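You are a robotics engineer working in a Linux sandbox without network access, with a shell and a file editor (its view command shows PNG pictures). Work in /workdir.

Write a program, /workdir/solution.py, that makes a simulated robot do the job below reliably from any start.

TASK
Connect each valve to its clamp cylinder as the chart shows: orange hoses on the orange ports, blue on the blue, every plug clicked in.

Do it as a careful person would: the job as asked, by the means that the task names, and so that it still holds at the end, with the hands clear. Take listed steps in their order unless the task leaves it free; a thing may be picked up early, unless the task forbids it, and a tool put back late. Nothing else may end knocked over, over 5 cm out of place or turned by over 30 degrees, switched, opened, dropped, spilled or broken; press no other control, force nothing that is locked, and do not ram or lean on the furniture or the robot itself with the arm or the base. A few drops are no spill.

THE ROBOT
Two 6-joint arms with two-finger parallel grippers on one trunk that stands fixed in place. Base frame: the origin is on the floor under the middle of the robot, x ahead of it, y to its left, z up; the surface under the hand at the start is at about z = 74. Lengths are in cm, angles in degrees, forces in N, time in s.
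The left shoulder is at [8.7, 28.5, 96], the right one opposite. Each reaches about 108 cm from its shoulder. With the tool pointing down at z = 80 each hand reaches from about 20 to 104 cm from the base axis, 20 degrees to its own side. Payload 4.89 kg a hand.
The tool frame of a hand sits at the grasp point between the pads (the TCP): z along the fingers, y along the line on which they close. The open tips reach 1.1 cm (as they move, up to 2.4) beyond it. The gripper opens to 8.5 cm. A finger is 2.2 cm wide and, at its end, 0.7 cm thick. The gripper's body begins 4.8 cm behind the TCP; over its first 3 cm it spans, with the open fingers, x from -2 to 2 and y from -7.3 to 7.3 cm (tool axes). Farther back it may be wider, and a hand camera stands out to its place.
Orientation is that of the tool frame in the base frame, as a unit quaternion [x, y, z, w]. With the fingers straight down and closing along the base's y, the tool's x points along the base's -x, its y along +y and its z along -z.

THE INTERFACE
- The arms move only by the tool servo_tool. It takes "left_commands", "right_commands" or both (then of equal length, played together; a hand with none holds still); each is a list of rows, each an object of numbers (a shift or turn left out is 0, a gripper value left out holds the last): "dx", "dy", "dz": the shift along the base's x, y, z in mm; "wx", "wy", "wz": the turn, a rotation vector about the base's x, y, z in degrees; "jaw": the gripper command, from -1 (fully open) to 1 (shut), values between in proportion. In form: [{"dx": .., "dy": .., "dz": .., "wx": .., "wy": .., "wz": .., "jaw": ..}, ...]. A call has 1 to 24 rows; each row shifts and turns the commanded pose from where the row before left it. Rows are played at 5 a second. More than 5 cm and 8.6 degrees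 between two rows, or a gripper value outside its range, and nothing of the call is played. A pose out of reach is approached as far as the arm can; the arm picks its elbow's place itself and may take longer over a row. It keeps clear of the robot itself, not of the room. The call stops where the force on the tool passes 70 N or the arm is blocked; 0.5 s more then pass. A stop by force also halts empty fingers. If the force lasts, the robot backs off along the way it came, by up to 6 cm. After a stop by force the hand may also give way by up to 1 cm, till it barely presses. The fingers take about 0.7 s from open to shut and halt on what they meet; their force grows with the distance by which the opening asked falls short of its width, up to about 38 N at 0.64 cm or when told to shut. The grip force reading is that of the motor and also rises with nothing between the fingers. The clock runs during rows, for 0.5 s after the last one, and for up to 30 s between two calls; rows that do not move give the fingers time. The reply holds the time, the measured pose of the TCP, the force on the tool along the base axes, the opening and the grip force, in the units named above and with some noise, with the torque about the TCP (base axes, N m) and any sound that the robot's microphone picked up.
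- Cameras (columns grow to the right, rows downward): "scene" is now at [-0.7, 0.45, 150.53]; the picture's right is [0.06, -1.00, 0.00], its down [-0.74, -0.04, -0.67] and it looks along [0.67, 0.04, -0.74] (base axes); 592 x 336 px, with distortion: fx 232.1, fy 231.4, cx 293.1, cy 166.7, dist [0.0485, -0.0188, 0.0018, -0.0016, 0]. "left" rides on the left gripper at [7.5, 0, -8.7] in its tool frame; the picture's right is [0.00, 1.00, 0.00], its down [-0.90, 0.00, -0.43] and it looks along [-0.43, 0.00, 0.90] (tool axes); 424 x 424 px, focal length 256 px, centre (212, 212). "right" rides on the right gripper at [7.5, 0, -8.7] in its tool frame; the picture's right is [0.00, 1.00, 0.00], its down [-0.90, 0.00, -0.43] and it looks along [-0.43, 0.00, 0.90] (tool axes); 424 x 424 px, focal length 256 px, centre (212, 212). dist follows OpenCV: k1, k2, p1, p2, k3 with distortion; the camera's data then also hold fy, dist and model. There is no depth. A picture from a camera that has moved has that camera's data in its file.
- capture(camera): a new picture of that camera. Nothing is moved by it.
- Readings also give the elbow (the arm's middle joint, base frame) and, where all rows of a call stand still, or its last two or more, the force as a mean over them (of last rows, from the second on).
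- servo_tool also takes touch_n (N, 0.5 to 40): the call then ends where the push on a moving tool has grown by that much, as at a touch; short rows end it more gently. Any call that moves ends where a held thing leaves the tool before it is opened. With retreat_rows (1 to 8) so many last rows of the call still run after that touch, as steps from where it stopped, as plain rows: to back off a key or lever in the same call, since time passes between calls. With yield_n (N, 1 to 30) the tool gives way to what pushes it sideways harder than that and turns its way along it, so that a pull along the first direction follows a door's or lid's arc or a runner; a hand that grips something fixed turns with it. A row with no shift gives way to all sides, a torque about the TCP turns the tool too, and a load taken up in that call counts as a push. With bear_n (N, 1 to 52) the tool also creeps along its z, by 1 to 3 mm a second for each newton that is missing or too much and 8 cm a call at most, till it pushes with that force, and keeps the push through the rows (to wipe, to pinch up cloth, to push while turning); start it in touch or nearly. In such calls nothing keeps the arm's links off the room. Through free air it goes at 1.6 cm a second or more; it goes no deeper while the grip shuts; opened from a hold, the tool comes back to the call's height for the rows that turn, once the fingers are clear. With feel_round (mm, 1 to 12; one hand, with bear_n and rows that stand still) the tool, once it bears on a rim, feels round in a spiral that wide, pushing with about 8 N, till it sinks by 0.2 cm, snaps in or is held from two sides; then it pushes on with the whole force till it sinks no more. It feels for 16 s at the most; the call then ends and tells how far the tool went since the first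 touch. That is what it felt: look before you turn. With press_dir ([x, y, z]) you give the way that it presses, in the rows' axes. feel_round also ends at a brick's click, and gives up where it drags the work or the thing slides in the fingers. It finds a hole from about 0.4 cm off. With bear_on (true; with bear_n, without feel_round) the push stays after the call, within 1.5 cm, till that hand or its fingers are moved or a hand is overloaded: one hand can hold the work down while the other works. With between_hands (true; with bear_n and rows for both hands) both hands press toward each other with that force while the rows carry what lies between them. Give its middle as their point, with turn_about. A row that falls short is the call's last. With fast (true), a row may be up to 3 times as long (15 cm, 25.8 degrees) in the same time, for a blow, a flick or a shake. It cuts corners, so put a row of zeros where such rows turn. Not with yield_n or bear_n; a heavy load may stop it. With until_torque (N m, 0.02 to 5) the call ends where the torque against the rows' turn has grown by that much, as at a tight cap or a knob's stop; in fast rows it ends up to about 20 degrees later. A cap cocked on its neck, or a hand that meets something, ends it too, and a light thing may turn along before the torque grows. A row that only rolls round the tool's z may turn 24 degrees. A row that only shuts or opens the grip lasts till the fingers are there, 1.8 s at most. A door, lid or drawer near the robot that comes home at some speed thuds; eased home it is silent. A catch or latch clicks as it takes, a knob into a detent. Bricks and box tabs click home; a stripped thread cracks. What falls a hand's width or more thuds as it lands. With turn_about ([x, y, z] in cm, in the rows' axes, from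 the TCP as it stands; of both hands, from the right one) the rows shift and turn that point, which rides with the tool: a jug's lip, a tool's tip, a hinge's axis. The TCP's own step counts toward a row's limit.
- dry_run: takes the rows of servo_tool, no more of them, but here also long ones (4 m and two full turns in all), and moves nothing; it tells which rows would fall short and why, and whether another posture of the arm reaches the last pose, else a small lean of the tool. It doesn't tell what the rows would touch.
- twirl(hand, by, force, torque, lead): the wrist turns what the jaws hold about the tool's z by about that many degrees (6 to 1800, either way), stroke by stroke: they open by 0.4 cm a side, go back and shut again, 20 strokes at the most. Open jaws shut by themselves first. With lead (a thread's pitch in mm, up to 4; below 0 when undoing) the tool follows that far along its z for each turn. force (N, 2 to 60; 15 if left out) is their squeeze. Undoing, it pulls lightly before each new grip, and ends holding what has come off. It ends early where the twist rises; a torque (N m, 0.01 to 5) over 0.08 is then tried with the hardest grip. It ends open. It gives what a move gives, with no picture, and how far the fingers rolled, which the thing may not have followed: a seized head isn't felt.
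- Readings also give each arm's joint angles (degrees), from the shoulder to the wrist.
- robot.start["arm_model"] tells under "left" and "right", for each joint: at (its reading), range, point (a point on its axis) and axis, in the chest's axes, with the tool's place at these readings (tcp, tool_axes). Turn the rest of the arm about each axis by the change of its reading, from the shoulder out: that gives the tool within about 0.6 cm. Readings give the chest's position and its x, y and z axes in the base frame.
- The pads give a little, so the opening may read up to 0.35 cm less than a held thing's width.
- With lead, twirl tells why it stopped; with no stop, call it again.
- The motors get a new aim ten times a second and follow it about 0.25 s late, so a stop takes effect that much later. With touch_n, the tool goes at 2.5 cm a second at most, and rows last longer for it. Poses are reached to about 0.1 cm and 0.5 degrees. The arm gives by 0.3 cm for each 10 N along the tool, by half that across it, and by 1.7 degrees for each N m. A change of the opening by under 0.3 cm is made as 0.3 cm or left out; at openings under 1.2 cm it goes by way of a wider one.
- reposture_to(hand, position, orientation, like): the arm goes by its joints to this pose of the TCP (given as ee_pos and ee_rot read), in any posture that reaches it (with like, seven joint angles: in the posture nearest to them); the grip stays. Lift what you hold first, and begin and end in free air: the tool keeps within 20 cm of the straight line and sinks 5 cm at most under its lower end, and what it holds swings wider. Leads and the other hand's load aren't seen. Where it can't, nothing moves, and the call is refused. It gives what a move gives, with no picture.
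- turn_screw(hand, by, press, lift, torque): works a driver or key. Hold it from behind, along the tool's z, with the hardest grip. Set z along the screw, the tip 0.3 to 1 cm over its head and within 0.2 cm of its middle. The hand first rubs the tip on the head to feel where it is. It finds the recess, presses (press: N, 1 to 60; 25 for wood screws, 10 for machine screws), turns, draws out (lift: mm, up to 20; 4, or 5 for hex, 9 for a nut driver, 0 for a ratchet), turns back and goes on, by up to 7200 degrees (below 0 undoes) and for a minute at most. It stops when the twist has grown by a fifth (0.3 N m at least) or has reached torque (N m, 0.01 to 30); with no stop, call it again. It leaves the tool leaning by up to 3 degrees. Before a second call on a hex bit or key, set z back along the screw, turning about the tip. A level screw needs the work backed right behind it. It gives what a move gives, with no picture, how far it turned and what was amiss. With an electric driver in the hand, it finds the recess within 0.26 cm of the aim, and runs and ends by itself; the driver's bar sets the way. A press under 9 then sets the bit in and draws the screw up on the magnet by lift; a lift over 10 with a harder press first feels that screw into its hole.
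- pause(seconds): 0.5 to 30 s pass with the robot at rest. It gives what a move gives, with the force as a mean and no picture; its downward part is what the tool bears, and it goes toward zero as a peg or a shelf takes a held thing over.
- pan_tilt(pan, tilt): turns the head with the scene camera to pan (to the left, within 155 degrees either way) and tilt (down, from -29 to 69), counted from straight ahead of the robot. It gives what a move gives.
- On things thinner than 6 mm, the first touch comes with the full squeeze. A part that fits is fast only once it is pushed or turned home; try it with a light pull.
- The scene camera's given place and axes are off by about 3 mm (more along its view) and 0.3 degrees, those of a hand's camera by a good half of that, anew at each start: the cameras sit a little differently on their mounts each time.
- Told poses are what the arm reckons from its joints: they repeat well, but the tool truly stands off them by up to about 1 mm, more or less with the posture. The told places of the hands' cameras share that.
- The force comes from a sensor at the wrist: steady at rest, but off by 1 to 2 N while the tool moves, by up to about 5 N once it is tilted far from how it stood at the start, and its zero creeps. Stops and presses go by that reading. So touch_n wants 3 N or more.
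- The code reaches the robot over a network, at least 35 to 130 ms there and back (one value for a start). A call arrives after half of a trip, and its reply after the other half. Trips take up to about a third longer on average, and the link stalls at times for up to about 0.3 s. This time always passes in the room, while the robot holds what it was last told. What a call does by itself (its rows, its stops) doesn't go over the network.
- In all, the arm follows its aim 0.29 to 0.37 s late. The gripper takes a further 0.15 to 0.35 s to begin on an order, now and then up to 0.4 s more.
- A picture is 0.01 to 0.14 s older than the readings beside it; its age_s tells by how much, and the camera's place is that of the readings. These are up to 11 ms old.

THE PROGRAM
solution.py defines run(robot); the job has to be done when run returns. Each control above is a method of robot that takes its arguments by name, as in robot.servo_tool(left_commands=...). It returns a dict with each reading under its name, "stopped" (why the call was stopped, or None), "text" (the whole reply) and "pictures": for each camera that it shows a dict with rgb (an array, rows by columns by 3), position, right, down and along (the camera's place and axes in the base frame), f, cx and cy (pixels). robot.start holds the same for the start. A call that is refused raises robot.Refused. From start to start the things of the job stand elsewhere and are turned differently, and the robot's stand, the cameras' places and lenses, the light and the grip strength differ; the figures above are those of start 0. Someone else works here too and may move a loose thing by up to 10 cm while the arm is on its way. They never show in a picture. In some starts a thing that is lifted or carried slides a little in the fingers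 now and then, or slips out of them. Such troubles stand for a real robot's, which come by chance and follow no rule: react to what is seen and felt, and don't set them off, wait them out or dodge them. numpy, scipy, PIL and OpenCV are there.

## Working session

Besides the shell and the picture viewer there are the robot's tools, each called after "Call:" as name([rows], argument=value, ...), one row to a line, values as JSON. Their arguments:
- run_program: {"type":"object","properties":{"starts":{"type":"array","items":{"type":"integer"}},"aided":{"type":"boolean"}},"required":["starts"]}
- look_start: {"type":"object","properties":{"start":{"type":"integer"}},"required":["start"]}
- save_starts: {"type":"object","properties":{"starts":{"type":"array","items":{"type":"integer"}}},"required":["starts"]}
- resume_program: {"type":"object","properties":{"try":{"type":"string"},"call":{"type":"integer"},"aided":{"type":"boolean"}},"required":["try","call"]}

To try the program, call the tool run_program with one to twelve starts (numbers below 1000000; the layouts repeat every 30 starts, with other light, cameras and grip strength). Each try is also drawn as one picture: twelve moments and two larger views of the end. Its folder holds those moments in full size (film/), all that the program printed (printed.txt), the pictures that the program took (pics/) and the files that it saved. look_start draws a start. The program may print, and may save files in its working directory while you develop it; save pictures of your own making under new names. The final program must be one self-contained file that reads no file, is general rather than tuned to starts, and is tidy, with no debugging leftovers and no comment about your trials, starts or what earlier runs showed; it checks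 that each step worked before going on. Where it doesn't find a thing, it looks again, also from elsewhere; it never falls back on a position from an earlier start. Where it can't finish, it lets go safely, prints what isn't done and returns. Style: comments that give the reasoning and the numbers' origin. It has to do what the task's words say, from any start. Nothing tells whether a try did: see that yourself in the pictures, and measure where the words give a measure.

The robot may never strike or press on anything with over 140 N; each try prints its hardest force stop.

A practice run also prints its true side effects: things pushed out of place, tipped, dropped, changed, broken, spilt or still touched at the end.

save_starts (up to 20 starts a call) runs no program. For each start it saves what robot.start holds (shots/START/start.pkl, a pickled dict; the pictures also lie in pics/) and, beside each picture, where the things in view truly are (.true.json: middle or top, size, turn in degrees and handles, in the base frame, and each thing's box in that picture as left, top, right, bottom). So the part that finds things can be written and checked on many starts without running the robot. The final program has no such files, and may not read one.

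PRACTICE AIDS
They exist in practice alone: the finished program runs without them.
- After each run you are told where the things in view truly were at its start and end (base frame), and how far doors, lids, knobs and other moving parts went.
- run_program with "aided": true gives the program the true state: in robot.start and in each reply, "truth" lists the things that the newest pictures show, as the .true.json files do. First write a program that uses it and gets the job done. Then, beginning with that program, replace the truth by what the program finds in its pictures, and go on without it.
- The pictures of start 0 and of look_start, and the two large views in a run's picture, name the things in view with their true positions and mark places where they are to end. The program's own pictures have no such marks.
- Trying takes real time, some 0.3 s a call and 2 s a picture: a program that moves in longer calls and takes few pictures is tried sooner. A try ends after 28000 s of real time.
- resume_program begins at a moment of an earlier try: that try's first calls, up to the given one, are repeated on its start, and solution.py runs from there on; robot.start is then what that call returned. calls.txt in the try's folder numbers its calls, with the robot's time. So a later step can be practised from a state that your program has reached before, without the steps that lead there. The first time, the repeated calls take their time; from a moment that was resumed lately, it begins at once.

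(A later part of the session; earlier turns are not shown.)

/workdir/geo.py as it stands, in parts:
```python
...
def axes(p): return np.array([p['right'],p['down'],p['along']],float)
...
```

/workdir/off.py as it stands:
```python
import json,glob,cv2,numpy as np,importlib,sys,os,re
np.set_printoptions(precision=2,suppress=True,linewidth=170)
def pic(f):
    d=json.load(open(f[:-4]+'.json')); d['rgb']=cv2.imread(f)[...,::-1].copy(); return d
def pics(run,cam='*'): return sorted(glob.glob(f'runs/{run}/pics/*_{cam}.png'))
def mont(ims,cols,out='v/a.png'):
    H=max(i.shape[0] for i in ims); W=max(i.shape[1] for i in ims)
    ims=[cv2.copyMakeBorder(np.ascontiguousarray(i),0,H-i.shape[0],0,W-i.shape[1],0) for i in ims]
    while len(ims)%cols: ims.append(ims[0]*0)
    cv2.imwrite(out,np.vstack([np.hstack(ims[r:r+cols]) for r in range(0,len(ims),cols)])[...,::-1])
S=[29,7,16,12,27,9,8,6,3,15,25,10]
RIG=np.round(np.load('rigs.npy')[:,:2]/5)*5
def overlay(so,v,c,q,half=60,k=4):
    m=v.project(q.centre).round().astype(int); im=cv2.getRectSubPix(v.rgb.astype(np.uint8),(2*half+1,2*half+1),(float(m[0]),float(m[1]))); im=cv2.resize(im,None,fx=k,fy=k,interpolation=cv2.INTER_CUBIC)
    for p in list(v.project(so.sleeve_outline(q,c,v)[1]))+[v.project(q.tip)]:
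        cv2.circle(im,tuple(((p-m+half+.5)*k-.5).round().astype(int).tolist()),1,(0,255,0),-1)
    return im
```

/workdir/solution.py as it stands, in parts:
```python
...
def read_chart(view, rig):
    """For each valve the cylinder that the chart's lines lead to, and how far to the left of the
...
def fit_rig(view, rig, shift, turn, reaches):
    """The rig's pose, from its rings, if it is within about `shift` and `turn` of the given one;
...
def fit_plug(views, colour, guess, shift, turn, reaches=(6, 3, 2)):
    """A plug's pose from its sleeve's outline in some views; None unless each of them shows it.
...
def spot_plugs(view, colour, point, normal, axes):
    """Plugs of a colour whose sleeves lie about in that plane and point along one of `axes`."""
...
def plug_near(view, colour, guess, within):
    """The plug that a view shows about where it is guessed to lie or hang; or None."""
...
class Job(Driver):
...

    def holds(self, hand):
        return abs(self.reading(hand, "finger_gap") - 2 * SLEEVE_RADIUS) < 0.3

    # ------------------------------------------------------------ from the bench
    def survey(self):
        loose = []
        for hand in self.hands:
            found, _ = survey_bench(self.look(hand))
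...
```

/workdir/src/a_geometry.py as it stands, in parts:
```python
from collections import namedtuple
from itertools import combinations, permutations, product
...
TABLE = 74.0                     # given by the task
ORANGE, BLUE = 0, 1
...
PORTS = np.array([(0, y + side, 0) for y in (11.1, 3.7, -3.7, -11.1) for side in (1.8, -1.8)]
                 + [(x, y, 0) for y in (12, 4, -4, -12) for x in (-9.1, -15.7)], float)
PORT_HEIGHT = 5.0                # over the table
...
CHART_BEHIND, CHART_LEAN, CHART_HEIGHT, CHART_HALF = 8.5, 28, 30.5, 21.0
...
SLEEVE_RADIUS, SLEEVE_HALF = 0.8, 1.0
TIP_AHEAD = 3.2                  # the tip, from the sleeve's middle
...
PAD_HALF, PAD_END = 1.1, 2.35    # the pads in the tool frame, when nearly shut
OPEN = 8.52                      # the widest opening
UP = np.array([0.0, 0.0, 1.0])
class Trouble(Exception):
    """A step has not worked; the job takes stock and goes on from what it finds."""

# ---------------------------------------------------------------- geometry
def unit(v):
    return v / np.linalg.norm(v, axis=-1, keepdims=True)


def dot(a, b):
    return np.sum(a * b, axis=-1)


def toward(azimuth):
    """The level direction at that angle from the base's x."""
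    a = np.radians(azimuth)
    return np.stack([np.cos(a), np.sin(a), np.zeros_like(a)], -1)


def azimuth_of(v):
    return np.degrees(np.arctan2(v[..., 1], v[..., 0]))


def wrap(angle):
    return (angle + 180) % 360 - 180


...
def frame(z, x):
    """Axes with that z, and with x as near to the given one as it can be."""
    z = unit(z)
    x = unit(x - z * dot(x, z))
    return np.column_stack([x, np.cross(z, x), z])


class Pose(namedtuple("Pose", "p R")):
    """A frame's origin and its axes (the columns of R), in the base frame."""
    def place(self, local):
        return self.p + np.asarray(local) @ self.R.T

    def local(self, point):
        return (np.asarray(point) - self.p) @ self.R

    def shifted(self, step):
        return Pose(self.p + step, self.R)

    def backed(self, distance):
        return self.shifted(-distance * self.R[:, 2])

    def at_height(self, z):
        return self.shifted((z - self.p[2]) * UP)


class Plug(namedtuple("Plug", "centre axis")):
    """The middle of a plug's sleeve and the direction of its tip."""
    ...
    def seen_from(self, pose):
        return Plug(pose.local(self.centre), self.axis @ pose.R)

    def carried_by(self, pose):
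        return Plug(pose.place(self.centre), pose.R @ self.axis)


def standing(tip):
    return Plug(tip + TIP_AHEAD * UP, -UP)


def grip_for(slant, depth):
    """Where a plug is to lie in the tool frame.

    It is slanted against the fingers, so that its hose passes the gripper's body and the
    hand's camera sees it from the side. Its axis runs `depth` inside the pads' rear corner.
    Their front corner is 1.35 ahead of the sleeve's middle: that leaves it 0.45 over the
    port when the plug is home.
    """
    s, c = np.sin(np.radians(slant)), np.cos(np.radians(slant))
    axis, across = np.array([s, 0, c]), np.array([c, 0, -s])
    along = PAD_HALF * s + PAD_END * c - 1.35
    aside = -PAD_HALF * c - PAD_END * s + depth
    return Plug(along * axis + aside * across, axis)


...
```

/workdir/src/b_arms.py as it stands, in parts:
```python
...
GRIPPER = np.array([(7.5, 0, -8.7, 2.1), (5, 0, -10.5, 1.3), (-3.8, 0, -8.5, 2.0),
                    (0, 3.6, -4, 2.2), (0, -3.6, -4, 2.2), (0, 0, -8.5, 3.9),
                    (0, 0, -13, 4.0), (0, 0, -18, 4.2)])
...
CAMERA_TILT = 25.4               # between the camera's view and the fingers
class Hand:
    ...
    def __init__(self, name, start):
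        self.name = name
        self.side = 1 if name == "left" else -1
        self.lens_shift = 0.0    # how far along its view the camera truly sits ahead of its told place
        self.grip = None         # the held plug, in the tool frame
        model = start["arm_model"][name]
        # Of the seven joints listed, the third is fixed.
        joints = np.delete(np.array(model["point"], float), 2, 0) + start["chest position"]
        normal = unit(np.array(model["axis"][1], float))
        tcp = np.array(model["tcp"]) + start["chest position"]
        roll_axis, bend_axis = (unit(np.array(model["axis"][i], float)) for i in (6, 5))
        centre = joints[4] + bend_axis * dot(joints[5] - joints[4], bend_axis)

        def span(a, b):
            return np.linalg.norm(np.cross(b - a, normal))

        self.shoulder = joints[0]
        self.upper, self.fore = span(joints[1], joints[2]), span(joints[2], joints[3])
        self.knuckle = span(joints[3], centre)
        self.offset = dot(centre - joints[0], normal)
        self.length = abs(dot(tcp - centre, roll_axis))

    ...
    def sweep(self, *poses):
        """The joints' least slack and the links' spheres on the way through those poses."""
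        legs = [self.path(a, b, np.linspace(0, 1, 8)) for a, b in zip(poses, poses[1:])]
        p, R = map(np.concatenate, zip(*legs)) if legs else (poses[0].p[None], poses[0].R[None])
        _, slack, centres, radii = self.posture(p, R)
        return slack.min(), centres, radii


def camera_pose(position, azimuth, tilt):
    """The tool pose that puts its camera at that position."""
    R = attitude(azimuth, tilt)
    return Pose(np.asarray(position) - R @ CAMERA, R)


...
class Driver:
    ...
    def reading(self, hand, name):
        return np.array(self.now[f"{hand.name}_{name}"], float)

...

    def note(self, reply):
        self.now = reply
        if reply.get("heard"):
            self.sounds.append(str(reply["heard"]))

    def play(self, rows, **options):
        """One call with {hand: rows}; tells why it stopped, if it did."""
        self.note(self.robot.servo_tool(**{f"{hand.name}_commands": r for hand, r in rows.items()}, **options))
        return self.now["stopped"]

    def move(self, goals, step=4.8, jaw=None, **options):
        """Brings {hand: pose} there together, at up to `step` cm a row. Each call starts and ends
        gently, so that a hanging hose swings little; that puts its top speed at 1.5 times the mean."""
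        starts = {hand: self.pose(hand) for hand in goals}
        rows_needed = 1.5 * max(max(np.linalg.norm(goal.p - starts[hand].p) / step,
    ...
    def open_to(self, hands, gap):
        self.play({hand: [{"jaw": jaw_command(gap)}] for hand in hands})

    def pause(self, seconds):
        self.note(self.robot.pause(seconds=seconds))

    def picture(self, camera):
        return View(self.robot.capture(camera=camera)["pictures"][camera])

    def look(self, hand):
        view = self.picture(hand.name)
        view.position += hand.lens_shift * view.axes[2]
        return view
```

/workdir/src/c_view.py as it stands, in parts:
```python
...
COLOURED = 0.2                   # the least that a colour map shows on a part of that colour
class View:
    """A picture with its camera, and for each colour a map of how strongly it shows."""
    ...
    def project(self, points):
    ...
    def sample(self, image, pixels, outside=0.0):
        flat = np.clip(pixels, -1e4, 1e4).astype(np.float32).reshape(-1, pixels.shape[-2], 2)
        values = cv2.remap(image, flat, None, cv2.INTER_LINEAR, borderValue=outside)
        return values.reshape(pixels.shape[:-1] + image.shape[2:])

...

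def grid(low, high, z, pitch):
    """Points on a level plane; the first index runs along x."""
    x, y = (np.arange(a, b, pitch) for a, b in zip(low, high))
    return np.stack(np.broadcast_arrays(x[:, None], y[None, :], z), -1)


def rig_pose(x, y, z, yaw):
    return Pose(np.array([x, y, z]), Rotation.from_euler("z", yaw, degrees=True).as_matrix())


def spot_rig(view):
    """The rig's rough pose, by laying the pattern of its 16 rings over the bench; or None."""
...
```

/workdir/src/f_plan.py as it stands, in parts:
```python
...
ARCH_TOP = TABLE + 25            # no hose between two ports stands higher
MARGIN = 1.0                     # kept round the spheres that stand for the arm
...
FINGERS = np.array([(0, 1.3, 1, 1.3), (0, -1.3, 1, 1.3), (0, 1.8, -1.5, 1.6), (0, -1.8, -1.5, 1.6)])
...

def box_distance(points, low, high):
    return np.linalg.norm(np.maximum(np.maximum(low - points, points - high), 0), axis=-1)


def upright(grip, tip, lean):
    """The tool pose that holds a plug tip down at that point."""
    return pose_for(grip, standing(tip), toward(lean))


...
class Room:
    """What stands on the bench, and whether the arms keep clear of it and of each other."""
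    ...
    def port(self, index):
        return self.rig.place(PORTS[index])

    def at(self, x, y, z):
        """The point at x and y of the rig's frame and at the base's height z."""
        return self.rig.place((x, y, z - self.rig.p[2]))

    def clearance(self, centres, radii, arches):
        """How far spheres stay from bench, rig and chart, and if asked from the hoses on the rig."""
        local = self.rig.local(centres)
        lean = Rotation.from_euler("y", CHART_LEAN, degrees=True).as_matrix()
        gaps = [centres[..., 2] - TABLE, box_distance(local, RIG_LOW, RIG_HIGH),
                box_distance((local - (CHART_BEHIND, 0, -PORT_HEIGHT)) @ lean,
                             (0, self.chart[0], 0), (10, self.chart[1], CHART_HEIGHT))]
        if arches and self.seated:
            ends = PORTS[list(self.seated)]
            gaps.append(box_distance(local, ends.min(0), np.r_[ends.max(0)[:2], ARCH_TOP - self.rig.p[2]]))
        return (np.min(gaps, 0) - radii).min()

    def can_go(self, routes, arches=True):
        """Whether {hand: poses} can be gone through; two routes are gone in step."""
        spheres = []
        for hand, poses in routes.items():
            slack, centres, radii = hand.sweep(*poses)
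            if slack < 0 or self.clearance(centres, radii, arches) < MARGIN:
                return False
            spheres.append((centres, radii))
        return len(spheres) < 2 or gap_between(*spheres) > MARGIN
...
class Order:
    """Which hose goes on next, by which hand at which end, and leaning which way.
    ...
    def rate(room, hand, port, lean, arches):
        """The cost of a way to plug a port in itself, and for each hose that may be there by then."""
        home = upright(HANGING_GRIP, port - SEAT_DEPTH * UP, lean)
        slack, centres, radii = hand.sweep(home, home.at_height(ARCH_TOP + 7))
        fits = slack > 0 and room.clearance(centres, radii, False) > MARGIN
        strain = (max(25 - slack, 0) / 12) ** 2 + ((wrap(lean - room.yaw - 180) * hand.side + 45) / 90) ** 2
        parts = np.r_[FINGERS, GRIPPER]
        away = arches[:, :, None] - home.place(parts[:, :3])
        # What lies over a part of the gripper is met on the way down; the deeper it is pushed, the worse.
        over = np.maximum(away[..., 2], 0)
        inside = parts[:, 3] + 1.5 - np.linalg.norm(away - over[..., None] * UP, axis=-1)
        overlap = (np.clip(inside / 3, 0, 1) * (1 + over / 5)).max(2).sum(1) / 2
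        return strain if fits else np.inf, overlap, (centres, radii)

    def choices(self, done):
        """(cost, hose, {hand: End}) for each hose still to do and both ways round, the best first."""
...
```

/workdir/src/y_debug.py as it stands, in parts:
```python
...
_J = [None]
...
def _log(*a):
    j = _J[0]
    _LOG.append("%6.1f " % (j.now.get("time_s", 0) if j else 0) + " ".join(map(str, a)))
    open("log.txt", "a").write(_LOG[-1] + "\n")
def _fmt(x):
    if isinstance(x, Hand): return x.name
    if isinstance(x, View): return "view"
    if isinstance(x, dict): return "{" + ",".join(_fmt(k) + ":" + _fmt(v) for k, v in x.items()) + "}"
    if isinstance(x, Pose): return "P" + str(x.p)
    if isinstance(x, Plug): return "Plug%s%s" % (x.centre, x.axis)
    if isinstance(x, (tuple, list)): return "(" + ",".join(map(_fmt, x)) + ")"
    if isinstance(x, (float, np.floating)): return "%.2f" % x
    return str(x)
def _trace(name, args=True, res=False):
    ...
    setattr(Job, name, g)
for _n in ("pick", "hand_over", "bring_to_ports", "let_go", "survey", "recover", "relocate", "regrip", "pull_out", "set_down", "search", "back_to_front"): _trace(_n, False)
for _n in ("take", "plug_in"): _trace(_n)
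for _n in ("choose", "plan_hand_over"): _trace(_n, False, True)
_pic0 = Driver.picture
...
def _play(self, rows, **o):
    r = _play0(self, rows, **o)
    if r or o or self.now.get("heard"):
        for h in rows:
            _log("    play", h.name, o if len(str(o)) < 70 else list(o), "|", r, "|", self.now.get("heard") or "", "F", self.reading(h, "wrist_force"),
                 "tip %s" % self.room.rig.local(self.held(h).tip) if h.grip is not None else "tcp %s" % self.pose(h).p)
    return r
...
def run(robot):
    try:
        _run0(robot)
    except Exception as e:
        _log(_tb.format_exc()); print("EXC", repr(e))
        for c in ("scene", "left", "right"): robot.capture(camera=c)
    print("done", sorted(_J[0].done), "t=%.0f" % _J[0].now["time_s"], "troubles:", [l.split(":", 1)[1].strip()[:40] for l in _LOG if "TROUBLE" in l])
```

```bash
cd /workdir; python - <<'E'
s=open('src/a_geometry.py').read()
a=s.index("def grip_for"); 
s=s[:a]+'''def grip_for(slant, depth, ahead=0.0):
    """Where a plug is to lie in the tool frame.

    It is slanted against the fingers, so that its hose passes the gripper's body and the
    hand's camera sees it from the side; a slant below zero has the tip point away from the
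    camera. Its axis runs `depth` inside the pads' rear corner. Their front corner is 1.35
    before the sleeve's middle, or by `ahead` more: 1.35 leaves it 0.45 over the port when
    the plug is home.
    """
    s, c = np.sin(np.radians(abs(slant))), np.cos(np.radians(slant))
    axis, across, mirror = np.array([s, 0, c]), np.array([c, 0, -s]), (np.sign(slant), 1, 1)
    along = PAD_HALF * s + PAD_END * c - 1.35 - ahead
    aside = -PAD_HALF * c - PAD_END * s + depth
    return Plug((along * axis + aside * across) * mirror, axis * mirror)


HANGING_GRIP = grip_for(40, 1.25)


def pose_for(grip, plug, side):
    """The tool pose that puts a plug held as `grip` at `plug`, with the gripper toward `side`."""
    R = frame(plug.axis, side) @ frame(grip.axis, -UP).T
    return Pose(plug.centre - R @ grip.centre, R)


def box_distance(points, low, high):
    return np.linalg.norm(np.maximum(np.maximum(low - points, points - high), 0), axis=-1)


'''
s=s.replace('''

# ---------------------------------------------------------------- geometry''','''

class NotSeen(Trouble):
    """A plug is not where it was expected."""


# ---------------------------------------------------------------- geometry''')
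open('src/a_geometry.py','w').write(s)

s=open('src/f_plan.py').read()
s=s.replace('''def box_distance(points, low, high):
    return np.linalg.norm(np.maximum(np.maximum(low - points, points - high), 0), axis=-1)


''','')
s=s.replace("hand.sweep(home, home.at_height(ARCH_TOP + 7))","hand.sweep(home.backed(26), home, home.at_height(ARCH_TOP + 7))")
open('src/f_plan.py','w').write(s)

s=open('src/b_arms.py').read()
s=s.replace('''        self.lens_shift = 0.0    # how far along its view the camera truly sits ahead of its told place
        self.grip = None         # the held plug, in the tool frame
''','''        self.lens_shift = np.zeros(3)    # the camera's true place from its told one, along its own axes
        self.grip = None         # the held plug, in the tool frame
        self.turn = 0.0          # with that plug tip down: the gripper's lean, from the way the hose bends
        self.sure = False        # whether that grip is good for plugging in
''')
s=s.replace("view.position += hand.lens_shift * view.axes[2]","view.position += hand.lens_shift @ view.axes")
s=s.replace('''        """One call with {hand: rows}; tells why it stopped, if it did."""
        self.note(self.robot.servo_tool(**{f"{hand.name}_commands": r for hand, r in rows.items()}, **options))
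        return self.now["stopped"]
''','''        """One call with {hand: rows}; tells why it stopped, if it did."""
        self.note(self.robot.servo_tool(**{f"{hand.name}_commands": r for hand, r in rows.items()}, **options))
        for hand in self.hands:
            if hand.grip is not None and not self.holds(hand):
                hand.grip = None
                raise Trouble(f"the plug slipped out of the {hand.name} hand")
        return self.now["stopped"]
''')
s=s.replace('''    def note(self, reply):''','''    def holds(self, hand):
        return abs(self.reading(hand, "finger_gap") - 2 * SLEEVE_RADIUS) < 0.3

    def held(self, hand):
        return hand.grip.carried_by(self.pose(hand))

    def note(self, reply):''')
a=s.index("    def pause("); b=s.index("    def picture(")
s=s[:a]+s[b:]
open('src/b_arms.py','w').write(s)

s=open('src/c_view.py').read()
s=s.replace('''def grid(''','''def finger_skew(view):
    """How far to the right (cm) of a hand camera's middle the fingers' plane of symmetry shows.
    Their tips are 12.5 cm from the lens and fill rows 245 to 300."""
    band = cv2.GaussianBlur(np.log(view.rgb[245:300].sum(2) + 30), (0, 0), 1.0)
    slope = np.tanh(cv2.Sobel(band, cv2.CV_32F, 1, 0) / 1.5)
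    shifts = np.arange(-16, 17)
    match = np.array([-(slope * np.roll(slope[:, ::-1], shift, 1))[:, 60:-60].sum() for shift in shifts])
    best = 1 + match[1:-1].argmax()
    before, top, after = match[best - 1:best + 2]
    return (shifts[best] + np.clip(0.5 * (after - before) / (2 * top - before - after), -1, 1)) / 2 * 12.5 / view.focal[0]


def grid(''')
open('src/c_view.py','w').write(s)
E
cat > src/e_bench.py <<'E'
# ---------------------------------------------------------------- hoses on the bench
# A plug on the bench. side: +1 if its hose bends off to the plug's right, else -1.
# whole: its hose shows unbroken up to the other plug, so nothing lies on it.
# crosses: its hose touches one of the other colour. clutter: points on the things round it.
Loose = namedtuple("Loose", "plug colour side whole crosses clutter")
Grasp = namedtuple("Grasp", "cost grip opening sure")


def plug_surface(plug):
    """Points on the upper half of a lying plug: ferrule, sleeve and collar, nose."""
    along = np.arange(-2, TIP_AHEAD + 0.1, 0.2)
    radius = np.select([along < -SLEEVE_HALF, along < 2], [0.45, SLEEVE_RADIUS], 0.3)
    turns = np.radians(np.arange(0, 181, 20))[:, None]
    ring = np.cos(turns) * unit(np.cross(plug.axis, UP)) + np.sin(turns) * UP
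    return (plug.centre + along[:, None, None] * plug.axis + radius[:, None, None] * ring).reshape(-1, 3)


def survey_bench(view):
    """The plugs that lie in a view from above."""
    masks = [(shade > COLOURED).astype(np.uint8) for shade in view.colour]
    labels = [cv2.connectedComponents(mask)[1] for mask in masks]

    def on_bench(mask):
        rays = view.rays(np.argwhere(mask)[:, ::-1])
        return view.position + rays * (TABLE + 0.7 - view.position[2]) / rays[:, 2:]

    found, hoses = [], masks[0] | masks[1]
    for colour in (ORANGE, BLUE):
        for guess in spot_plugs(view, colour, (TABLE + SLEEVE_RADIUS) * UP, UP, toward(np.arange(0, 360, 5.0))):
            plug = fit_plug([view], colour, guess, (0.3, 0.3, 0.1), (6, 3), (3, 2))
            if plug is not None:
                stub = view.project(plug.centre - np.linspace(2.2, 3.2, 6)[:, None] * plug.axis)
                found.append((plug, colour, int(view.sample(labels[colour].astype(np.float32), stub.round()).max())))
                outline = cv2.convexHull(view.project(plug_surface(plug)).round().astype(np.int32))
                cv2.fillPoly(hoses, [outline], 0)
                cv2.polylines(hoses, [outline], True, 0, 5)
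    # Next to its plug, or across another, a hose's top is 1.1 over the bench.
    hose_tops = on_bench(hoses) + 0.4 * UP
    loose = []
    for plug, colour, label in found:
        hose = (labels[colour] == label) & (label > 0)
        others = [other for other in found if other[0] is not plug]
        # The bend tells the side; the other plug doesn't, as the legs may lie crossed.
        course = on_bench(hose) - plug.centre
        behind = -dot(course, plug.axis)
        bend = course[behind > 0.7 * behind.max(initial=0)]
        clutter = np.vstack([hose_tops] + [plug_surface(other[0]) for other in others])
        loose.append(Loose(plug, colour, 1 if dot(bend, np.cross(plug.axis, UP)).sum() > 0 else -1,
                           label > 0 and any(other[1:] == (colour, label) for other in others),
                           bool((cv2.dilate(hose.astype(np.uint8), np.ones((7, 7))) & masks[1 - colour]).any()),
                           clutter[np.linalg.norm(clutter - plug.centre, axis=1) < 6]))
    return loose


def grasps(item):
    """Ways to grip a lying plug. A flat grip along the plug will also do for plugging it in. A steep
    one needs less room and suits a plug that points any way, but has to be changed afterwards."""
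    for slant, ahead in ((36, 0), (42, 0), (70, 0), (70, 1), (-70, 0), (-70, 1)):
        # A plug's axis is 0.8 over the bench and the pads' corner 0.1.
        grip = grip_for(slant, SLEEVE_RADIUS - 0.1, ahead)
        x, y, z = pose_for(grip, item.plug, UP).local(item.clutter).T
        near = np.column_stack([x, np.abs(y), z])
        # A finger is 0.7 thick at its end and twice that from 1 cm farther back.
        room, opening = max(
            (min(opening / 2 - SLEEVE_RADIUS,
                 *(box_distance(near, (-PAD_HALF, SLEEVE_RADIUS, -6), (PAD_HALF, opening / 2 + thick, end)).min(initial=1)
                   for thick, end in ((0.7, PAD_END), (1.4, PAD_END - 1)))), -opening)
            for opening in (3.2, 2.8, 2.4, 2.1))
        sure = 0 < slant < 45
        yield Grasp((max(0.5 - room, 0) / 0.2) ** 2 + 15 * (room < 0.05) + abs(slant - 36) / 100 + ahead + 3 * (not sure),
                    grip, -opening, sure)


E
cat > src/g_job.py <<'E'
# ---------------------------------------------------------------- the job
CARRY = TABLE + 18               # a plug's tip at this height lets the other hang clear of the rig
CROSSING = ARCH_TOP + 2          # and at this height it passes over the hoses that are on
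FRONT = -33                      # along the rig's x: room for both hands between the robot and the rig

# Where to try for a port's hole: (toward the gripper, across). The hole takes a tip from 0.2 cm off.
# The pads fix a plug across their plane but not within it, so the search runs mostly that way.
PROBES = ((0, 0), (-0.25, 0), (0.25, 0), (-0.5, 0), (0.5, 0), (-0.1, 0.25), (-0.1, -0.25))

# A way to hand the free plug over: the holder's lean, the free plug's bearing from the held one,
# the taker's lean, and a cost for the twist that this will leave in the hose.
Layout = namedtuple("Layout", "holder_lean bearing taker_lean cost")


def hanging(held, bearing):
    """Where the free plug comes to rest when the held one points down. The hose keeps the plane
    of its bend, and the plug's weight draws it down to 7.5 aside and 9.2 lower, leaning by 9 degrees."""
    return Plug(held.centre + 7.5 * toward(bearing) - 9.2 * UP, unit(-UP - 0.16 * toward(bearing)))


def lean_of(pose):
    return azimuth_of(-pose.R[:, 2])


class Job(Driver):
    def __init__(self, robot):
        super().__init__(robot)
        self.room = None
        self.order = None
        self.done = frozenset()      # the hoses that are on
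        self.colour = None           # of the hose in hand
        self.hose = self.ends = None         # where that is to go
        self.misses = 0              # hand-overs of it that have failed
        self.tried = Counter()       # grasps and ways onto the ports; each try makes the next less likely

    def holders(self):
        return [hand for hand in self.hands if hand.grip is not None]

    # ------------------------------------------------------------ places for the hands
    def over(self, hand, x, y, height):
        """The hand with its camera looking straight down on that place of the rig's frame."""
        return camera_pose(self.room.at(x, y, TABLE + height), -90 * hand.side, -CAMERA_TILT)

    def home(self, hand):
        """Where a hand waits: over the hoses of its own side, all of them in its view."""
        return self.over(hand, -17, 41 * hand.side, 39)

    def go_home(self, hands):
        low = {hand: self.pose(hand).at_height(ARCH_TOP) for hand in hands if self.pose(hand).p[2] < ARCH_TOP - 3}
        if low:
            self.move(low)
        self.move({hand: self.home(hand) for hand in hands}, jaw=OPEN)

    def let_go(self, hands, gap):
        """Opens the fingers and draws back along them, through the space that the gripper has
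        taken up, till it is clear of the hoses on the rig."""
        for hand in hands:
            hand.grip = None
        self.open_to(hands, gap)
        self.move({hand: self.pose(hand).backed(4) for hand in hands}, step=1.5)
        goals = {}
        for hand in hands:
            for distance in range(4, 30, 2):
                goals[hand] = self.pose(hand).backed(distance)
                if self.room.clear_of_arches(goals[hand]):
                    break
        self.move(goals, step=3.0)

    # ------------------------------------------------------------ rig and chart
    def find_rig(self):
        rig = spot_rig(View(self.robot.start["pictures"]["scene"]))
        for pan, tilt in ((0, 45), (20, 50), (-20, 50), (0, 60)):
            if rig is None:
                self.move({hand: camera_pose((55, 55 * hand.side, 115), -90 * hand.side, -CAMERA_TILT)
                           for hand in self.hands})
                self.note(self.robot.pan_tilt(pan=pan, tilt=tilt))
                rig = spot_rig(self.picture("scene"))
        if rig is None:
            raise Trouble("the rig was not found")
        self.room = Room(rig)
        self.go_home(self.hands)
        found = [self.measure_rig(hand) for hand in (self.right, self.left)]
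        self.room = Room(rig_pose(*np.mean([rig.p for rig in found], 0),
                                  np.mean([azimuth_of(rig.R[:, 0]) for rig in found])))

    def measure_rig(self, hand):
        """The rig's pose as a hand's camera sees it, and that camera's true place. An error along
        its view shows, from straight above, as one of the ports' height."""
        for x, y, height in ((-12, 7, 31), (-16, 12, 34), (-8, 12, 28)):
            self.move({hand: self.over(hand, x, y * hand.side, height)})
            view = self.picture(hand.name)
            skew = finger_skew(view)
            view.position -= skew * view.axes[0]
            rough = spot_rig(view)
            if rough is not None:
                rig, seen = fit_rig(view, rough, 0.5, 1.0, (5, 3, 2))
                if np.sum(seen > 0.6) >= 8:
                    hand.lens_shift = np.array([-skew, 0, rig.p[2] - TABLE - PORT_HEIGHT])
                    if hand is self.right:
                        self.go_home([hand])
                    return rig.at_height(TABLE + PORT_HEIGHT)
        raise Trouble("the rig's ports could not be made out")

    def find_links(self):
        for spot in ((-20, 0, 24), (-26, 7, 26), (-26, -7, 26), (-16, 0, 22)):
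            # The camera looks level, so that the chart lies in the half of the picture that has no fingers.
            self.move({self.left: camera_pose(self.room.rig.place(spot), self.room.yaw + 180, 62)})
            chart = read_chart(self.look(self.left), self.room.rig)
            if chart is not None:
                links, middle = chart
                print("The chart shows", ", ".join(f"V{v + 1} to C{c + 1}" for v, c in enumerate(links)))
                self.room.chart = (middle - CHART_HALF, middle + CHART_HALF)
                self.order = Order(self.room, self.hands, links)
                return self.go_home([self.left])
        raise Trouble("the chart could not be read")

    # ------------------------------------------------------------ taking a plug
    def take(self, hand, guess, within, aim, side, way_in, opening):
        """Measures a plug and grips it as near as can be to `aim`, with the gripper toward `side`.
        The hand comes in along `way_in` (tool frame)."""
        def ready(plug):
            pose = pose_for(aim, plug, side)
            return Pose(pose.place(way_in), pose.R)

        # Two pictures, without a turn between them, give its distance and its lean. The first is
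        # taken from aside, and from so far back that the fingers hide nothing.
        front, other = ready(guess), self.other(hand)
        away = np.sign(dot(front.R[:, 1], front.p - self.pose(other).p))
        asides = [Pose(front.place((-3, step * away, -7)), front.R) for step in (7, -7, 5, -5, 3, 0)]
        self.move({hand: next((pose for pose in asides if self.room.can_go({hand: [pose], other: [self.pose(other)]})),
                              asides[-1])}, jaw=opening)
        views = [self.look(hand)]
        plug = plug_near(views[0], self.colour, guess, within)
        if plug is None:
            raise NotSeen("the plug is not where it should be")
        self.move({hand: ready(plug)})
        views.append(self.look(hand))
        plug = plug_near(views[1], self.colour, plug, 2.0)
        plug = plug and fit_plug(views, self.colour, plug, 0.7, 15, (8, 4, 2, 2))
        if plug is None:
            raise Trouble("the plug could not be measured")
        pose = pose_for(aim, plug, side)
        # The pads' lowest corner keeps 0.1 over the bench, whose height is known better than the plug's.
        corners = pose.place([(x * PAD_HALF, y * opening / 2, PAD_END) for x, y in product((1, -1), repeat=2)])
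        pose = pose.shifted(max(0, TABLE + 0.1 - corners[:, 2].min()) * UP)
        self.move({hand: Pose(pose.place(0.6 * np.array(way_in)), pose.R)})
        self.move({hand: pose}, step=0.6, touch_n=10)
        grip = plug.seen_from(self.pose(hand))
        self.open_to([hand], 0)
        if not self.holds(hand):
            raise Trouble("the fingers shut on no plug")
        # The pads bring the plug into their middle plane and leave it as it was within that plane.
        hand.grip = Plug(grip.centre * (1, 0, 1), unit(grip.axis * (1, 0, 1)))
        self.check_grip(hand, self.look(hand))

    def check_grip(self, hand, view):
        return None

    # ------------------------------------------------------------ from the bench
    def destinations(self):
        return [(cost + 5 * self.tried[ends[self.left].port], hose, ends)
                for cost, hose, ends in self.order.choices(self.done) if cost < np.inf]

    def front(self, hand, grip, z=CARRY):
        """Off the rig's near corner, from where a held plug is brought to the hand-over."""
        return upright(grip, self.room.at(FRONT, 26 * hand.side, z), 90 * hand.side)

    def ways_out(self, hand, grasp, plug):
        """Routes that lift a lying plug, turn it tip down well away from the rig, and bring it to the front."""
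        x, y, _ = self.room.rig.local(plug.tip)
        pose = pose_for(grasp.grip, plug, UP)
        flank = self.room.at(np.clip(x, -20, -12), hand.side * max(hand.side * y, 32), CARRY)
        # A steep grip may have to turn the plug right round, so it first lifts the whole hose.
        lifted = pose.shifted(10 * UP - 3 * plug.axis if grasp.sure else 22 * UP)
        return [[lifted, upright(grasp.grip, flank, lean), self.front(hand, grasp.grip)] for lean in (180, 90 * hand.side)]

    def choose(self, loose):
        """The plug to start the next hose with, the hand to take it, the grasp, and the way out; or None."""
        later = {}
        for cost, hose, ends in self.destinations():
            for hand, side in product(self.hands, (1, -1)):
                twist = min(layout.cost for layout in self.layouts(hand, 90 * side, ends))
                later[hose % 2, hand, side] = min(later.get((hose % 2, hand, side), np.inf), cost + twist)
        options = []
        for item in loose:
            # A hose that lies across another is best taken first, and one under another last.
            lie = -item.crosses if item.whole else 1 + 4 * item.crosses
            for (style, grasp), hand in product(enumerate(grasps(item)), self.hands):
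                if (item.colour, hand, item.side) in later:
                    key = (*np.round(item.plug.centre[:2] / 2), style)
                    options.append((later[item.colour, hand, item.side] + lie + grasp.cost + 8 * self.tried[key],
                                    key, item, hand, grasp))
        for _, key, item, hand, grasp in sorted(options, key=lambda option: option[0]):
            pose, other = pose_for(grasp.grip, item.plug, UP), self.other(hand)
            for way_out in self.ways_out(hand, grasp, item.plug):
                route = [self.home(hand), pose.shifted(4 * UP).backed(7), pose] + way_out
                if self.room.can_go({hand: route, other: [self.home(other)]}):
                    self.tried[key] += 1
                    return item, hand, grasp, way_out
        return None

    def search(self):
        """Chooses from what the waiting hands see; if that is nothing, from what they see elsewhere."""
        choice = self.choose([item for hand in self.hands for item in survey_bench(self.look(hand))])
        for (x, y), hand in product(((-38, 18), (0, 41), (-36, 45), (-17, 56), (-17, 30)), self.hands):
            pose = self.over(hand, x, y * hand.side, 39)
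            if choice is None and self.room.can_go({hand: [self.home(hand), pose]}):
                self.move({hand: pose})
                choice = self.choose(survey_bench(self.look(hand)))
                self.go_home([hand])
        if choice is None:
            raise Trouble("no loose hose is in reach")
        return choice

    def pick(self):
        item, hand, grasp, way_out = self.search()
        self.colour, self.misses = item.colour, 0
        self.take(hand, item.plug, 2.0, grasp.grip, UP, 4 * UP @ pose_for(grasp.grip, item.plug, UP).R, grasp.opening)
        hand.turn, hand.sure = 90 * item.side, grasp.sure
        for pose in way_out:
            self.move({hand: pose})

    def set_down(self, hand):
        """Lays the hose on the bench at the hand's side, drawn out so that it lies open."""
        for x, y, slope in product((-28, -20, -36), (26, 32), (0, 1)):
            plug = Plug(self.room.at(x, y * hand.side, TABLE + 1.8), toward(90 * hand.side * (2 * slope - 1)))
            pose = pose_for(hand.grip, plug, UP)
            route = [self.front(hand, hand.grip, CARRY + 4), pose.shifted(24 * UP - 14 * plug.axis), pose]
            if self.room.can_go({hand: route}):
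                for pose in route:
                    self.move({hand: pose}, step=3.0)
                break
        self.let_go([hand], 4.0)
        self.go_home([hand])

    # ------------------------------------------------------------ from hand to hand
    def layouts(self, holder, turn, ends):
        last_bearing = azimuth_of(PORTS[ends[self.left].port] - PORTS[ends[self.right].port])
        last_bearing = 90 + wrap(last_bearing - 90)
        for across, taker_turn in product((180, 135, 90, 45, 0), (0, 90, -90, 45, -45)):
            # `across` leads from the right hand's plug to the left hand's.
            bearing = across if holder is self.right else across + 180
            leans = {holder: (bearing + turn) % 360, self.other(holder): (bearing + taker_turn) % 360}
            if 180 <= leans[self.right] <= 315 and 45 <= leans[self.left] <= 180:
                twist = sum(ends[hand].lean - leans[hand] for hand in self.hands) - 2 * (last_bearing - across)
                awkward = sum((wrap(leans[hand] - 112 * hand.side) / 90) ** 2 for hand in self.hands)
                yield Layout(leans[holder], bearing, leans[self.other(holder)], (twist / 150) ** 2 + awkward)

    def spread(self, poses, grips, z):
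        """The plugs of those poses upright at height z, drawn 15 cm apart so that the hands can turn."""
        left, right = (grips[hand].carried_by(poses[hand]).tip * (1, 1, 0) for hand in self.hands)
        return {hand: upright(grips[hand], (left + right) / 2 + 7.5 * hand.side * unit(left - right) + z * UP,
                              lean_of(poses[hand])) for hand in self.hands}

    def over_ports(self, ends, grips, z):
        """Poses that hold both plugs' tips at height z over their ports."""
        return {hand: upright(grips[hand], self.room.at(*PORTS[end.port][:2], z), self.room.yaw + end.lean)
                for hand, end in ends.items()}

    def plan_hand_over(self, holder):
        """Settles where the hose is to go. Gives a layout, the moves that lead to it, and the free plug's place."""
        taker = self.other(holder)
        now = {hand: self.pose(hand) for hand in self.hands}
        grips, fresh = {hand: hand.grip for hand in self.hands}, dict.fromkeys(self.hands, HANGING_GRIP)
        options = [(cost + layout.cost, hose, ends, layout) for cost, hose, ends in self.destinations()
                   if hose % 2 == self.colour for layout in self.layouts(holder, holder.turn, ends)]
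        for _, hose, ends, layout in sorted(options, key=lambda option: option[0]):
            for z, x, y in product((CARRY, CARRY + 5), (FRONT, FRONT + 4, FRONT - 4), (0, 6, -6)):
                tip = self.room.at(x, y, z) - 4 * toward(layout.bearing)
                free, side = hanging(standing(tip), layout.bearing), toward(layout.taker_lean)
                held, taking = upright(holder.grip, tip, layout.holder_lean), pose_for(HANGING_GRIP, free, side)
                if taker.grip is None:
                    moves, leaving = [{holder: held, taker: now[taker]}], now[taker]
                else:
                    there = {holder: held, taker: pose_for(taker.grip, free, side)}
                    moves, leaving = [self.spread(there, grips, CROSSING), there], there[taker].backed(8)
                taken = {holder: upright(HANGING_GRIP, tip, layout.holder_lean), taker: taking}
                onward = [taken, self.spread(taken, fresh, CROSSING), self.over_ports(ends, fresh, CROSSING)]
                if (self.room.can_go({holder: [held], taker: [leaving, taking.backed(12), taking]})
                        and all(self.room.can_go({hand: [poses[hand] for poses in route] for hand in self.hands})
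                                for route in ([now] + moves, onward))):
                    self.hose, self.ends = hose, ends
                    return layout, moves, free
        raise Trouble("there is no room to hand the hose over")

    def hand_over(self, holder):
        """The other hand takes the plug that hangs free. If it holds that plug badly, it first lets go of it."""
        taker = self.other(holder)
        self.misses += 1
        layout, moves, free = self.plan_hand_over(holder)
        for goals in moves:
            self.move(goals)
        if taker.grip is not None:
            self.let_go([taker], 4.0)
        try:
            self.take(taker, free, 6.0, HANGING_GRIP, toward(layout.taker_lean), (0, 0, -5), 4.0)
        except NotSeen:
            holder.turn += 180       # the hose may bend the other way
            raise
        taker.turn, taker.sure = layout.taker_lean - layout.bearing - 180, True
        self.misses = 0

    # ------------------------------------------------------------ onto the ports
    def heard(self, *words):
        found = [sound for sound in self.sounds if any(word in sound for word in words)]
        self.sounds = [sound for sound in self.sounds if sound not in found]
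        return bool(found)

    def ease_off(self, hand):
        """Takes back the 0.33 mm for each newton by which a pressing arm has given."""
        self.play({hand: [{"dz": 0.33 * float(self.reading(hand, "wrist_force")[2])}]})

    def push_home(self, hand):
        """Pushes till the plug clicks, which takes about 22 N. One that jams, as it may if it stands
        a little askew, is rocked about its tip by 3 degrees each way while the push is kept up."""
        if not self.play({hand: [{"dz": -1.5}] * 24}, touch_n=30):
            self.ease_off(hand)
        if self.heard("snap", "click"):
            return True
        rows = [{axis: turn} for axis in ("wx", "wy") for turn in (1.5, 1.5, -1.5, -1.5, -1.5, -1.5, 1.5, 1.5)]
        if not self.play({hand: rows}, bear_n=30, press_dir=[0, 0, -1], turn_about=(self.pose(hand).R @ hand.grip.tip).tolist()):
            self.ease_off(hand)
        return self.heard("snap", "click")

    def find_port(self, hand, index):
        """The port as this hand's camera sees it from close by. The same camera has measured the
        plug, so that its errors, and the arm's, fall out."""
        view = self.look(hand)
        self.check_grip(hand, view)
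        rig, seen = fit_rig(view, self.room.rig, 0.2, 0.05, (5, 3, 2))
        return (rig if seen[index] > 0.3 else self.room.rig).place(PORTS[index])

    def plug_in(self, hand, end, port):
        lean = self.room.yaw + end.lean
        self.heard("snap", "click")
        for along, across in PROBES:
            # The hose's pull sets a held tip about 0.1 toward the gripper.
            aim = port + (along - 0.1) * toward(lean) + across * toward(lean + 90)
            self.move({hand: upright(hand.grip, aim + 0.5 * UP, lean)}, step=1.0)
            self.play({hand: [{"dz": -2.0}] * 12}, touch_n=8)
            # A tip stops level with the port's top on the rim, and 0.5 to 0.7 lower at the seal.
            if port[2] - self.held(hand).tip[2] > 0.28 and self.push_home(hand):
                return self.room.seated.add(end.port)
            self.move({hand: self.pose(hand).shifted((port[2] + 0.6 - self.held(hand).tip[2]) * UP)}, step=0.5)
        hand.sure = False
        raise Trouble("the plug did not click in")

    def connect(self):
        grips = {hand: hand.grip for hand in self.hands}
        self.tried[self.ends[self.left].port] += 1
        self.move(self.spread({hand: self.pose(hand) for hand in self.hands}, grips, CROSSING))
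        self.move(self.over_ports(self.ends, grips, CROSSING))
        self.move(self.over_ports(self.ends, grips, TABLE + PORT_HEIGHT + 2.5), step=2.5)
        ports = {hand: self.find_port(hand, end.port) for hand, end in self.ends.items()}
        # The shallower grip is the likelier to need changing, which is easier while no plug is in.
        for hand in sorted(self.hands, key=lambda hand: hand.grip.centre[0]):
            self.plug_in(hand, self.ends[hand], ports[hand])
        self.done |= {self.hose}
        self.let_go(self.hands, 2.7)
        self.go_home(self.hands)

    # ------------------------------------------------------------ after a trouble
    def recover(self):
        """Brings the hands to where a next step can begin: empty ones home, the others clear of the rig."""
        for hand in self.holders():
            if self.ends and self.hose not in self.done and self.ends[hand].port in self.room.seated:
                self.move({hand: self.pose(hand).shifted(4 * UP)}, step=0.5)
                self.room.seated.discard(self.ends[hand].port)
                self.heard("pop")
        empty = [hand for hand in self.hands
                 if hand.grip is None and np.linalg.norm(self.pose(hand).p - self.home(hand).p) > 2]
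        if empty:
            self.let_go(empty, 3.5)
            self.go_home(empty)
        holders = self.holders()
        if len(holders) == 2:
            if not all(self.room.clear_of_arches(self.pose(hand), 8) for hand in holders):
                self.move({hand: self.pose(hand).shifted((CROSSING - self.held(hand).tip[2]) * UP) for hand in holders}, step=2.5)
                if all(hand.sure for hand in holders):
                    self.left.sure = False
        elif holders and not self.room.clear_of_arches(self.pose(holders[0]), 8):
            # The free plug hangs 9 cm lower and has to clear the arches too.
            hand = holders[0]
            self.move({hand: self.pose(hand).shifted((CROSSING + 9 - self.held(hand).tip[2]) * UP)}, step=2.0)
            self.move({hand: self.front(hand, hand.grip, CROSSING + 9)})

    def step(self):
        holders = self.holders()
        unsure = [hand for hand in holders if not hand.sure]
        if not holders:
            self.pick()
        elif len(holders) == 1 and self.misses >= 4:
            self.set_down(holders[0])
        elif len(holders) == 1:
            self.hand_over(holders[0])
        elif unsure:
            self.hand_over(self.other(unsure[0]))
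        else:
            self.connect()

    def work(self):
        troubles, orderly = 0, True
        while len(self.done) < 8 or not orderly:
            count = len(self.done)
            try:
                if orderly:
                    self.step()
                else:
                    self.recover()
                orderly = True
            except Trouble as trouble:
                print(f"Trouble: {trouble}")
                troubles, orderly = troubles + 1, False
            troubles *= len(self.done) == count
            if troubles > 6:
                return


def run(robot):
    job = Job(robot)
    job.find_rig()
    job.find_links()
    job.work()
E
python - <<'E'
s=open('/workdir/src/f_plan.py').read()
s=s.replace('''        if arches and self.seated:
            ends = PORTS[list(self.seated)]
            gaps.append(box_distance(local, ends.min(0), np.r_[ends.max(0)[:2], ARCH_TOP - self.rig.p[2]]))
        return (np.min(gaps, 0) - radii).min()
''','''        if arches and self.seated:
            gaps.append(self.from_arches(centres, list(self.seated)))
        return (np.min(gaps, 0) - radii).min()

    def from_arches(self, points, ports):
        ends = PORTS[ports]
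        return box_distance(self.rig.local(points), ends.min(0), np.r_[ends.max(0)[:2], ARCH_TOP - self.rig.p[2]])

    def clear_of_arches(self, pose, margin=MARGIN):
        """Whether a gripper keeps that far from the space over all the ports."""
        parts = np.r_[FINGERS, GRIPPER]
        return (self.from_arches(pose.place(parts[:, :3]), list(range(16))) - parts[:, 3]).min() > margin
''')
open('/workdir/src/f_plan.py','w').write(s)
E
sed -i 's/from collections import namedtuple/from collections import Counter, namedtuple/' src/a_geometry.py
python - <<'E'
s=open('/workdir/src/y_debug.py').read()
s=s.replace('''    if isinstance(x, Pose): return''','''    if isinstance(x, Loose): return "Loose(%s,%d,side%d,w%d,x%d)" % (_fmt(x.plug), x.colour, x.side, x.whole, x.crosses)
    if isinstance(x, Grasp): return "Grasp(%.1f,slant%d,%s,%.1f)" % (x.cost, round(np.degrees(np.arcsin(x.grip.axis[0]))), x.grip.centre, x.opening)
    if isinstance(x, list) and x and isinstance(x[0], (Pose, dict)): return "[%d]" % len(x)
    if isinstance(x, Pose): return''')
s=s.replace('''("pick", "hand_over", "bring_to_ports", "let_go", "survey", "recover", "relocate", "regrip", "pull_out", "set_down", "search", "back_to_front")''','''("pick", "hand_over", "connect", "let_go", "recover", "set_down", "take")''').replace('for _n in ("take", "plug_in"): _trace(_n)\n','''_pi0 = Job.plug_in
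def _pi(self, hand, end, port):
    _log("plug_in", hand.name, _fmt(end), "port off", self.room.rig.local(port) - PORTS[end.port])
    _pi0(self, hand, end, port)
    F = np.array([toward(end.lean), toward(end.lean + 90), UP]).T
    _log("  SEAT", hand.name, "slant%d" % round(np.degrees(np.arcsin(hand.grip.axis[0]))), (self.held(hand).tip - port) @ F)
Job.plug_in = _pi
_trace("plug_in", False)
''')
s=s.replace('''_log("    play", h.name, o if len(str(o)) < 70 else list(o), "|", r, "|"''','''_log("   play", h.name, o if len(str(o)) < 70 else list(o), "|", r and r.replace(": the force on the tool changed by as much as was asked; the commanded pose now lies on the row's line, as far along as the tool got", " touch"), "|"''')
s=s.replace('''    print("done", sorted(_J[0].done), "t=%.0f" % _J[0].now["time_s"], "troubles:", [l.split(":", 1)[1].strip()[:40] for l in _LOG if "TROUBLE" in l])''','''    print("done", len(_J[0].done), "sounds", _J[0].sounds)''')
open('/workdir/src/y_debug.py','w').write(s)
E
cat > lg <<'E'
#!/bin/sh
cut -c1-${2:-200} /workdir/runs/$1/log.txt
E
./build.sh src/y_debug.py
cat > t8.py <<'E'
from off import *
import pickle,time
from solution import *
import solution
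solution._log=lambda *a:None
class Fake:
    def __init__(s,k): s.start=pickle.load(open(f'shots/{k}/start.pkl','rb'))
for s in S:
    j=Job(Fake(s)); j.room=Room(rig_pose(*RIG[s],79,0)); loose=[]
    links,m=read_chart(View(pic(pics(f'013_start{s}','left')[2])),j.room.rig); j.room.chart=(m-21,m+21); j.order=Order(j.room,j.hands,links)
    for h in j.hands:
        loose+=survey_bench(View(pic(pics(f'013_start{s}',h.name)[1])))
    print(s,RIG[s],round(j.order.to_come[frozenset()],1))
    out=[];t=time.time(); j.room.seated=set(range(16))
    for l in loose:
        try:
            for h in j.hands: h.grip=None
            item,h,g,w=j.choose([l]); o=h.name[0]+str(int(round(np.degrees(np.arcsin(g.grip.axis[0])))))+'(%.0f)'%g.cost
            h.grip=g.grip; h.turn=90*item.side; j.colour=item.colour; P={h:w[-1],j.other(h):j.home(j.other(h))}; j.pose=lambda hh:P[hh]
            L,mv,free=j.plan_hand_over(h); o+='%d/%d/%d'%L[:3]
            if not g.sure:
                t2=j.other(h); t2.grip=HANGING_GRIP; t2.turn=L.taker_lean-L.bearing-180; P=dict(mv[-1]); P[t2]=pose_for(t2.grip,free,toward(L.taker_lean))
                L,mv,free=j.plan_hand_over(t2); o+='>%d/%d/%d'%L[:3]
        except Trouble as e: o+='X'+str(e)[:5]
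        except TypeError: o='None'
        out.append(o)
    print('   ',*out,round(time.time()-t,1))
E
python t8.py
```

```text
29 [85.  5.] 19.8
    l36(0)90/360/270 l36(0)90/360/270 l36(0)90/180/270 l42(0)90/180/270 l36(0)90/360/270 l36(0)135/225/270 l42(0)135/225/270 l36(0)135/225/270 r36(0)270/0/90 r36(0)270/0/90 r36(0)225/135/135 r36(0)225/135/135 None None None 1.0
7 [90. -0.] 22.8
    l36(0)90/360/270 l36(0)180/270/180 l42(0)180/270/225 l36(0)90/360/270 l36(0)135/225/270 l36(0)90/360/270 l36(0)90/360/270 l36(0)135/225/270 r36(0)225/135/135 r36(0)270/0/90 r36(0)270/0/90 r36(0)270/0/90 r36(0)270/180/90 r42(0)270/0/90 r36(0)270/0/90 r36(0)270/180/90 0.8
16 [90.  0.] 22.8
    l36(0)90/360/270 l36(0)90/360/270 l36(0)90/360/270 l36(0)90/360/270 l36(0)135/225/270 l36(0)90/360/270 l36(21)135/225/270 l36(0)90/360/270 r36(0)225/135/135 r36(0)270/0/90 r36(0)225/135/135 r36(0)270/0/90 r36(0)270/180/90 None r70(5)270/180/90>90/360/270 r70(5)270/0/90>90/180/225 0.6
12 [ 75. -10.] 13.9
    l36(21)90/360/270 l36(21)90/180/270 l36(0)90/360/270 l36(0)90/360/270 l36(0)135/225/270 l36(0)90/360/270 l36(21)90/360/270 l42(21)90/360/270 r36(0)270/0/90 r36(0)225/135/135 r36(0)225/135/135 r36(21)270/0/90 r36(0)270/0/90 r42(21)270/180/90 r36(21)270/180/90 r36(21)270/0/90 0.4
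27 [75. 10.] 14.0
    l36(0)90/180/270 l70(4)90/360/270>225/135/90 l42(1)90/360/270 l42(0)90/360/270 l36(0)135/225/225 l36(0)90/360/270 l36(21)135/225/225 l36(21)90/360/270 r36(0)270/0/90 r36(0)270/180/135 r36(0)270/0/90 r36(0)270/180/135 r36(0)270/0/90 r36(0)270/0/90 r36(0)270/0/90 r36(0)270/180/90 0.5
9 [80. 10.] 14.5
    None l36(0)90/180/270 l36(0)90/360/270 l36(0)90/180/270 l36(0)90/360/270 l36(0)135/225/225 l36(0)135/225/225 l36(21)90/360/270 l36(0)90/180/270 r36(0)270/0/90 r36(21)270/0/90 r36(21)225/135/135 r42(2)225/135/180 r42(2)270/0/90 r36(0)270/0/90 r36(21)225/135/180 0.7
8 [ 80. -10.] 13.9
    l36(2)90/360/270 l36(2)90/180/270 l36(0)90/360/270 l36(0)90/360/270 l36(0)135/225/270 l36(0)90/360/270 l36(0)135/225/270 l36(0)135/225/270 r42(2)270/0/90 r36(21)270/0/90 r36(0)270/0/90 r36(0)225/135/135 r36(21)270/180/90 r42(3)270/0/90 r36(0)270/0/90 r36(0)270/0/90 0.6
6 [80.  0.] 13.6
    l70(6)90/360/270>225/135/135 l36(21)90/360/270 l36(0)90/180/270 l36(0)90/360/270 l36(0)135/225/270 l36(0)135/225/270 l36(0)90/360/270 r36(0)225/135/135 r36(0)270/0/90 r36(0)270/0/90 r36(0)225/135/135 r36(0)270/180/90 r36(0)270/0/90 r36(0)270/180/90 r36(0)270/0/90 0.7
3 [75. -5.] 13.8
    l36(21)90/180/270 l36(21)90/360/270 l36(0)90/360/270 l36(0)90/360/270 l42(0)135/225/270 l36(0)90/360/270 l36(0)90/360/270 l36(0)135/225/270 r36(0)270/0/90 r36(0)270/180/135 r42(3)270/0/90 r36(0)270/180/135 r36(2)270/0/90 r36(0)270/0/90 r36(0)270/180/90 r36(0)270/0/90 0.5
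15 [75. -5.] 13.8
    l36(0)90/180/270 l70(3)90/360/270>270/180/135 l36(0)90/360/270 l70(3)90/360/270>270/180/135 r36(0)270/0/90 r36(0)270/0/90 l36(0)90/360/270 l36(0)135/225/270 r36(0)270/0/90 r36(0)270/180/135 r36(0)270/180/135 r36(0)270/0/90 r42(2)270/0/90 r36(0)270/0/90 r42(2)270/180/90 r36(21)270/180/90 0.5
25 [80. -0.] 13.6
    l36(0)90/180/270 l36(0)90/360/270 l36(0)90/360/270 l36(0)90/180/270 l36(0)135/225/270 l36(0)90/360/270 l36(0)135/225/270 l36(0)90/360/270 r42(0)270/0/90 r36(0)225/135/135 r42(0)270/0/90 r36(2)225/135/135 r36(0)270/180/90 r36(0)270/0/90 r36(0)270/0/90 r36(0)270/180/90 0.4
10 [75. -5.] 13.8
    l36(0)90/360/270 l36(0)90/180/270 l36(21)90/360/270 l70(8)90/180/270>270/0/90 l36(0)135/225/270 l36(0)90/360/270 l70(7)90/360/270>270/180/90 l70(8)135/225/270>270/45/135 r36(0)270/0/90 r36(0)270/180/135 r36(0)270/180/135 r36(0)270/180/135 r36(0)270/180/90 r36(0)270/0/90 r36(0)270/0/90 r36(2)270/0/90 0.7
```

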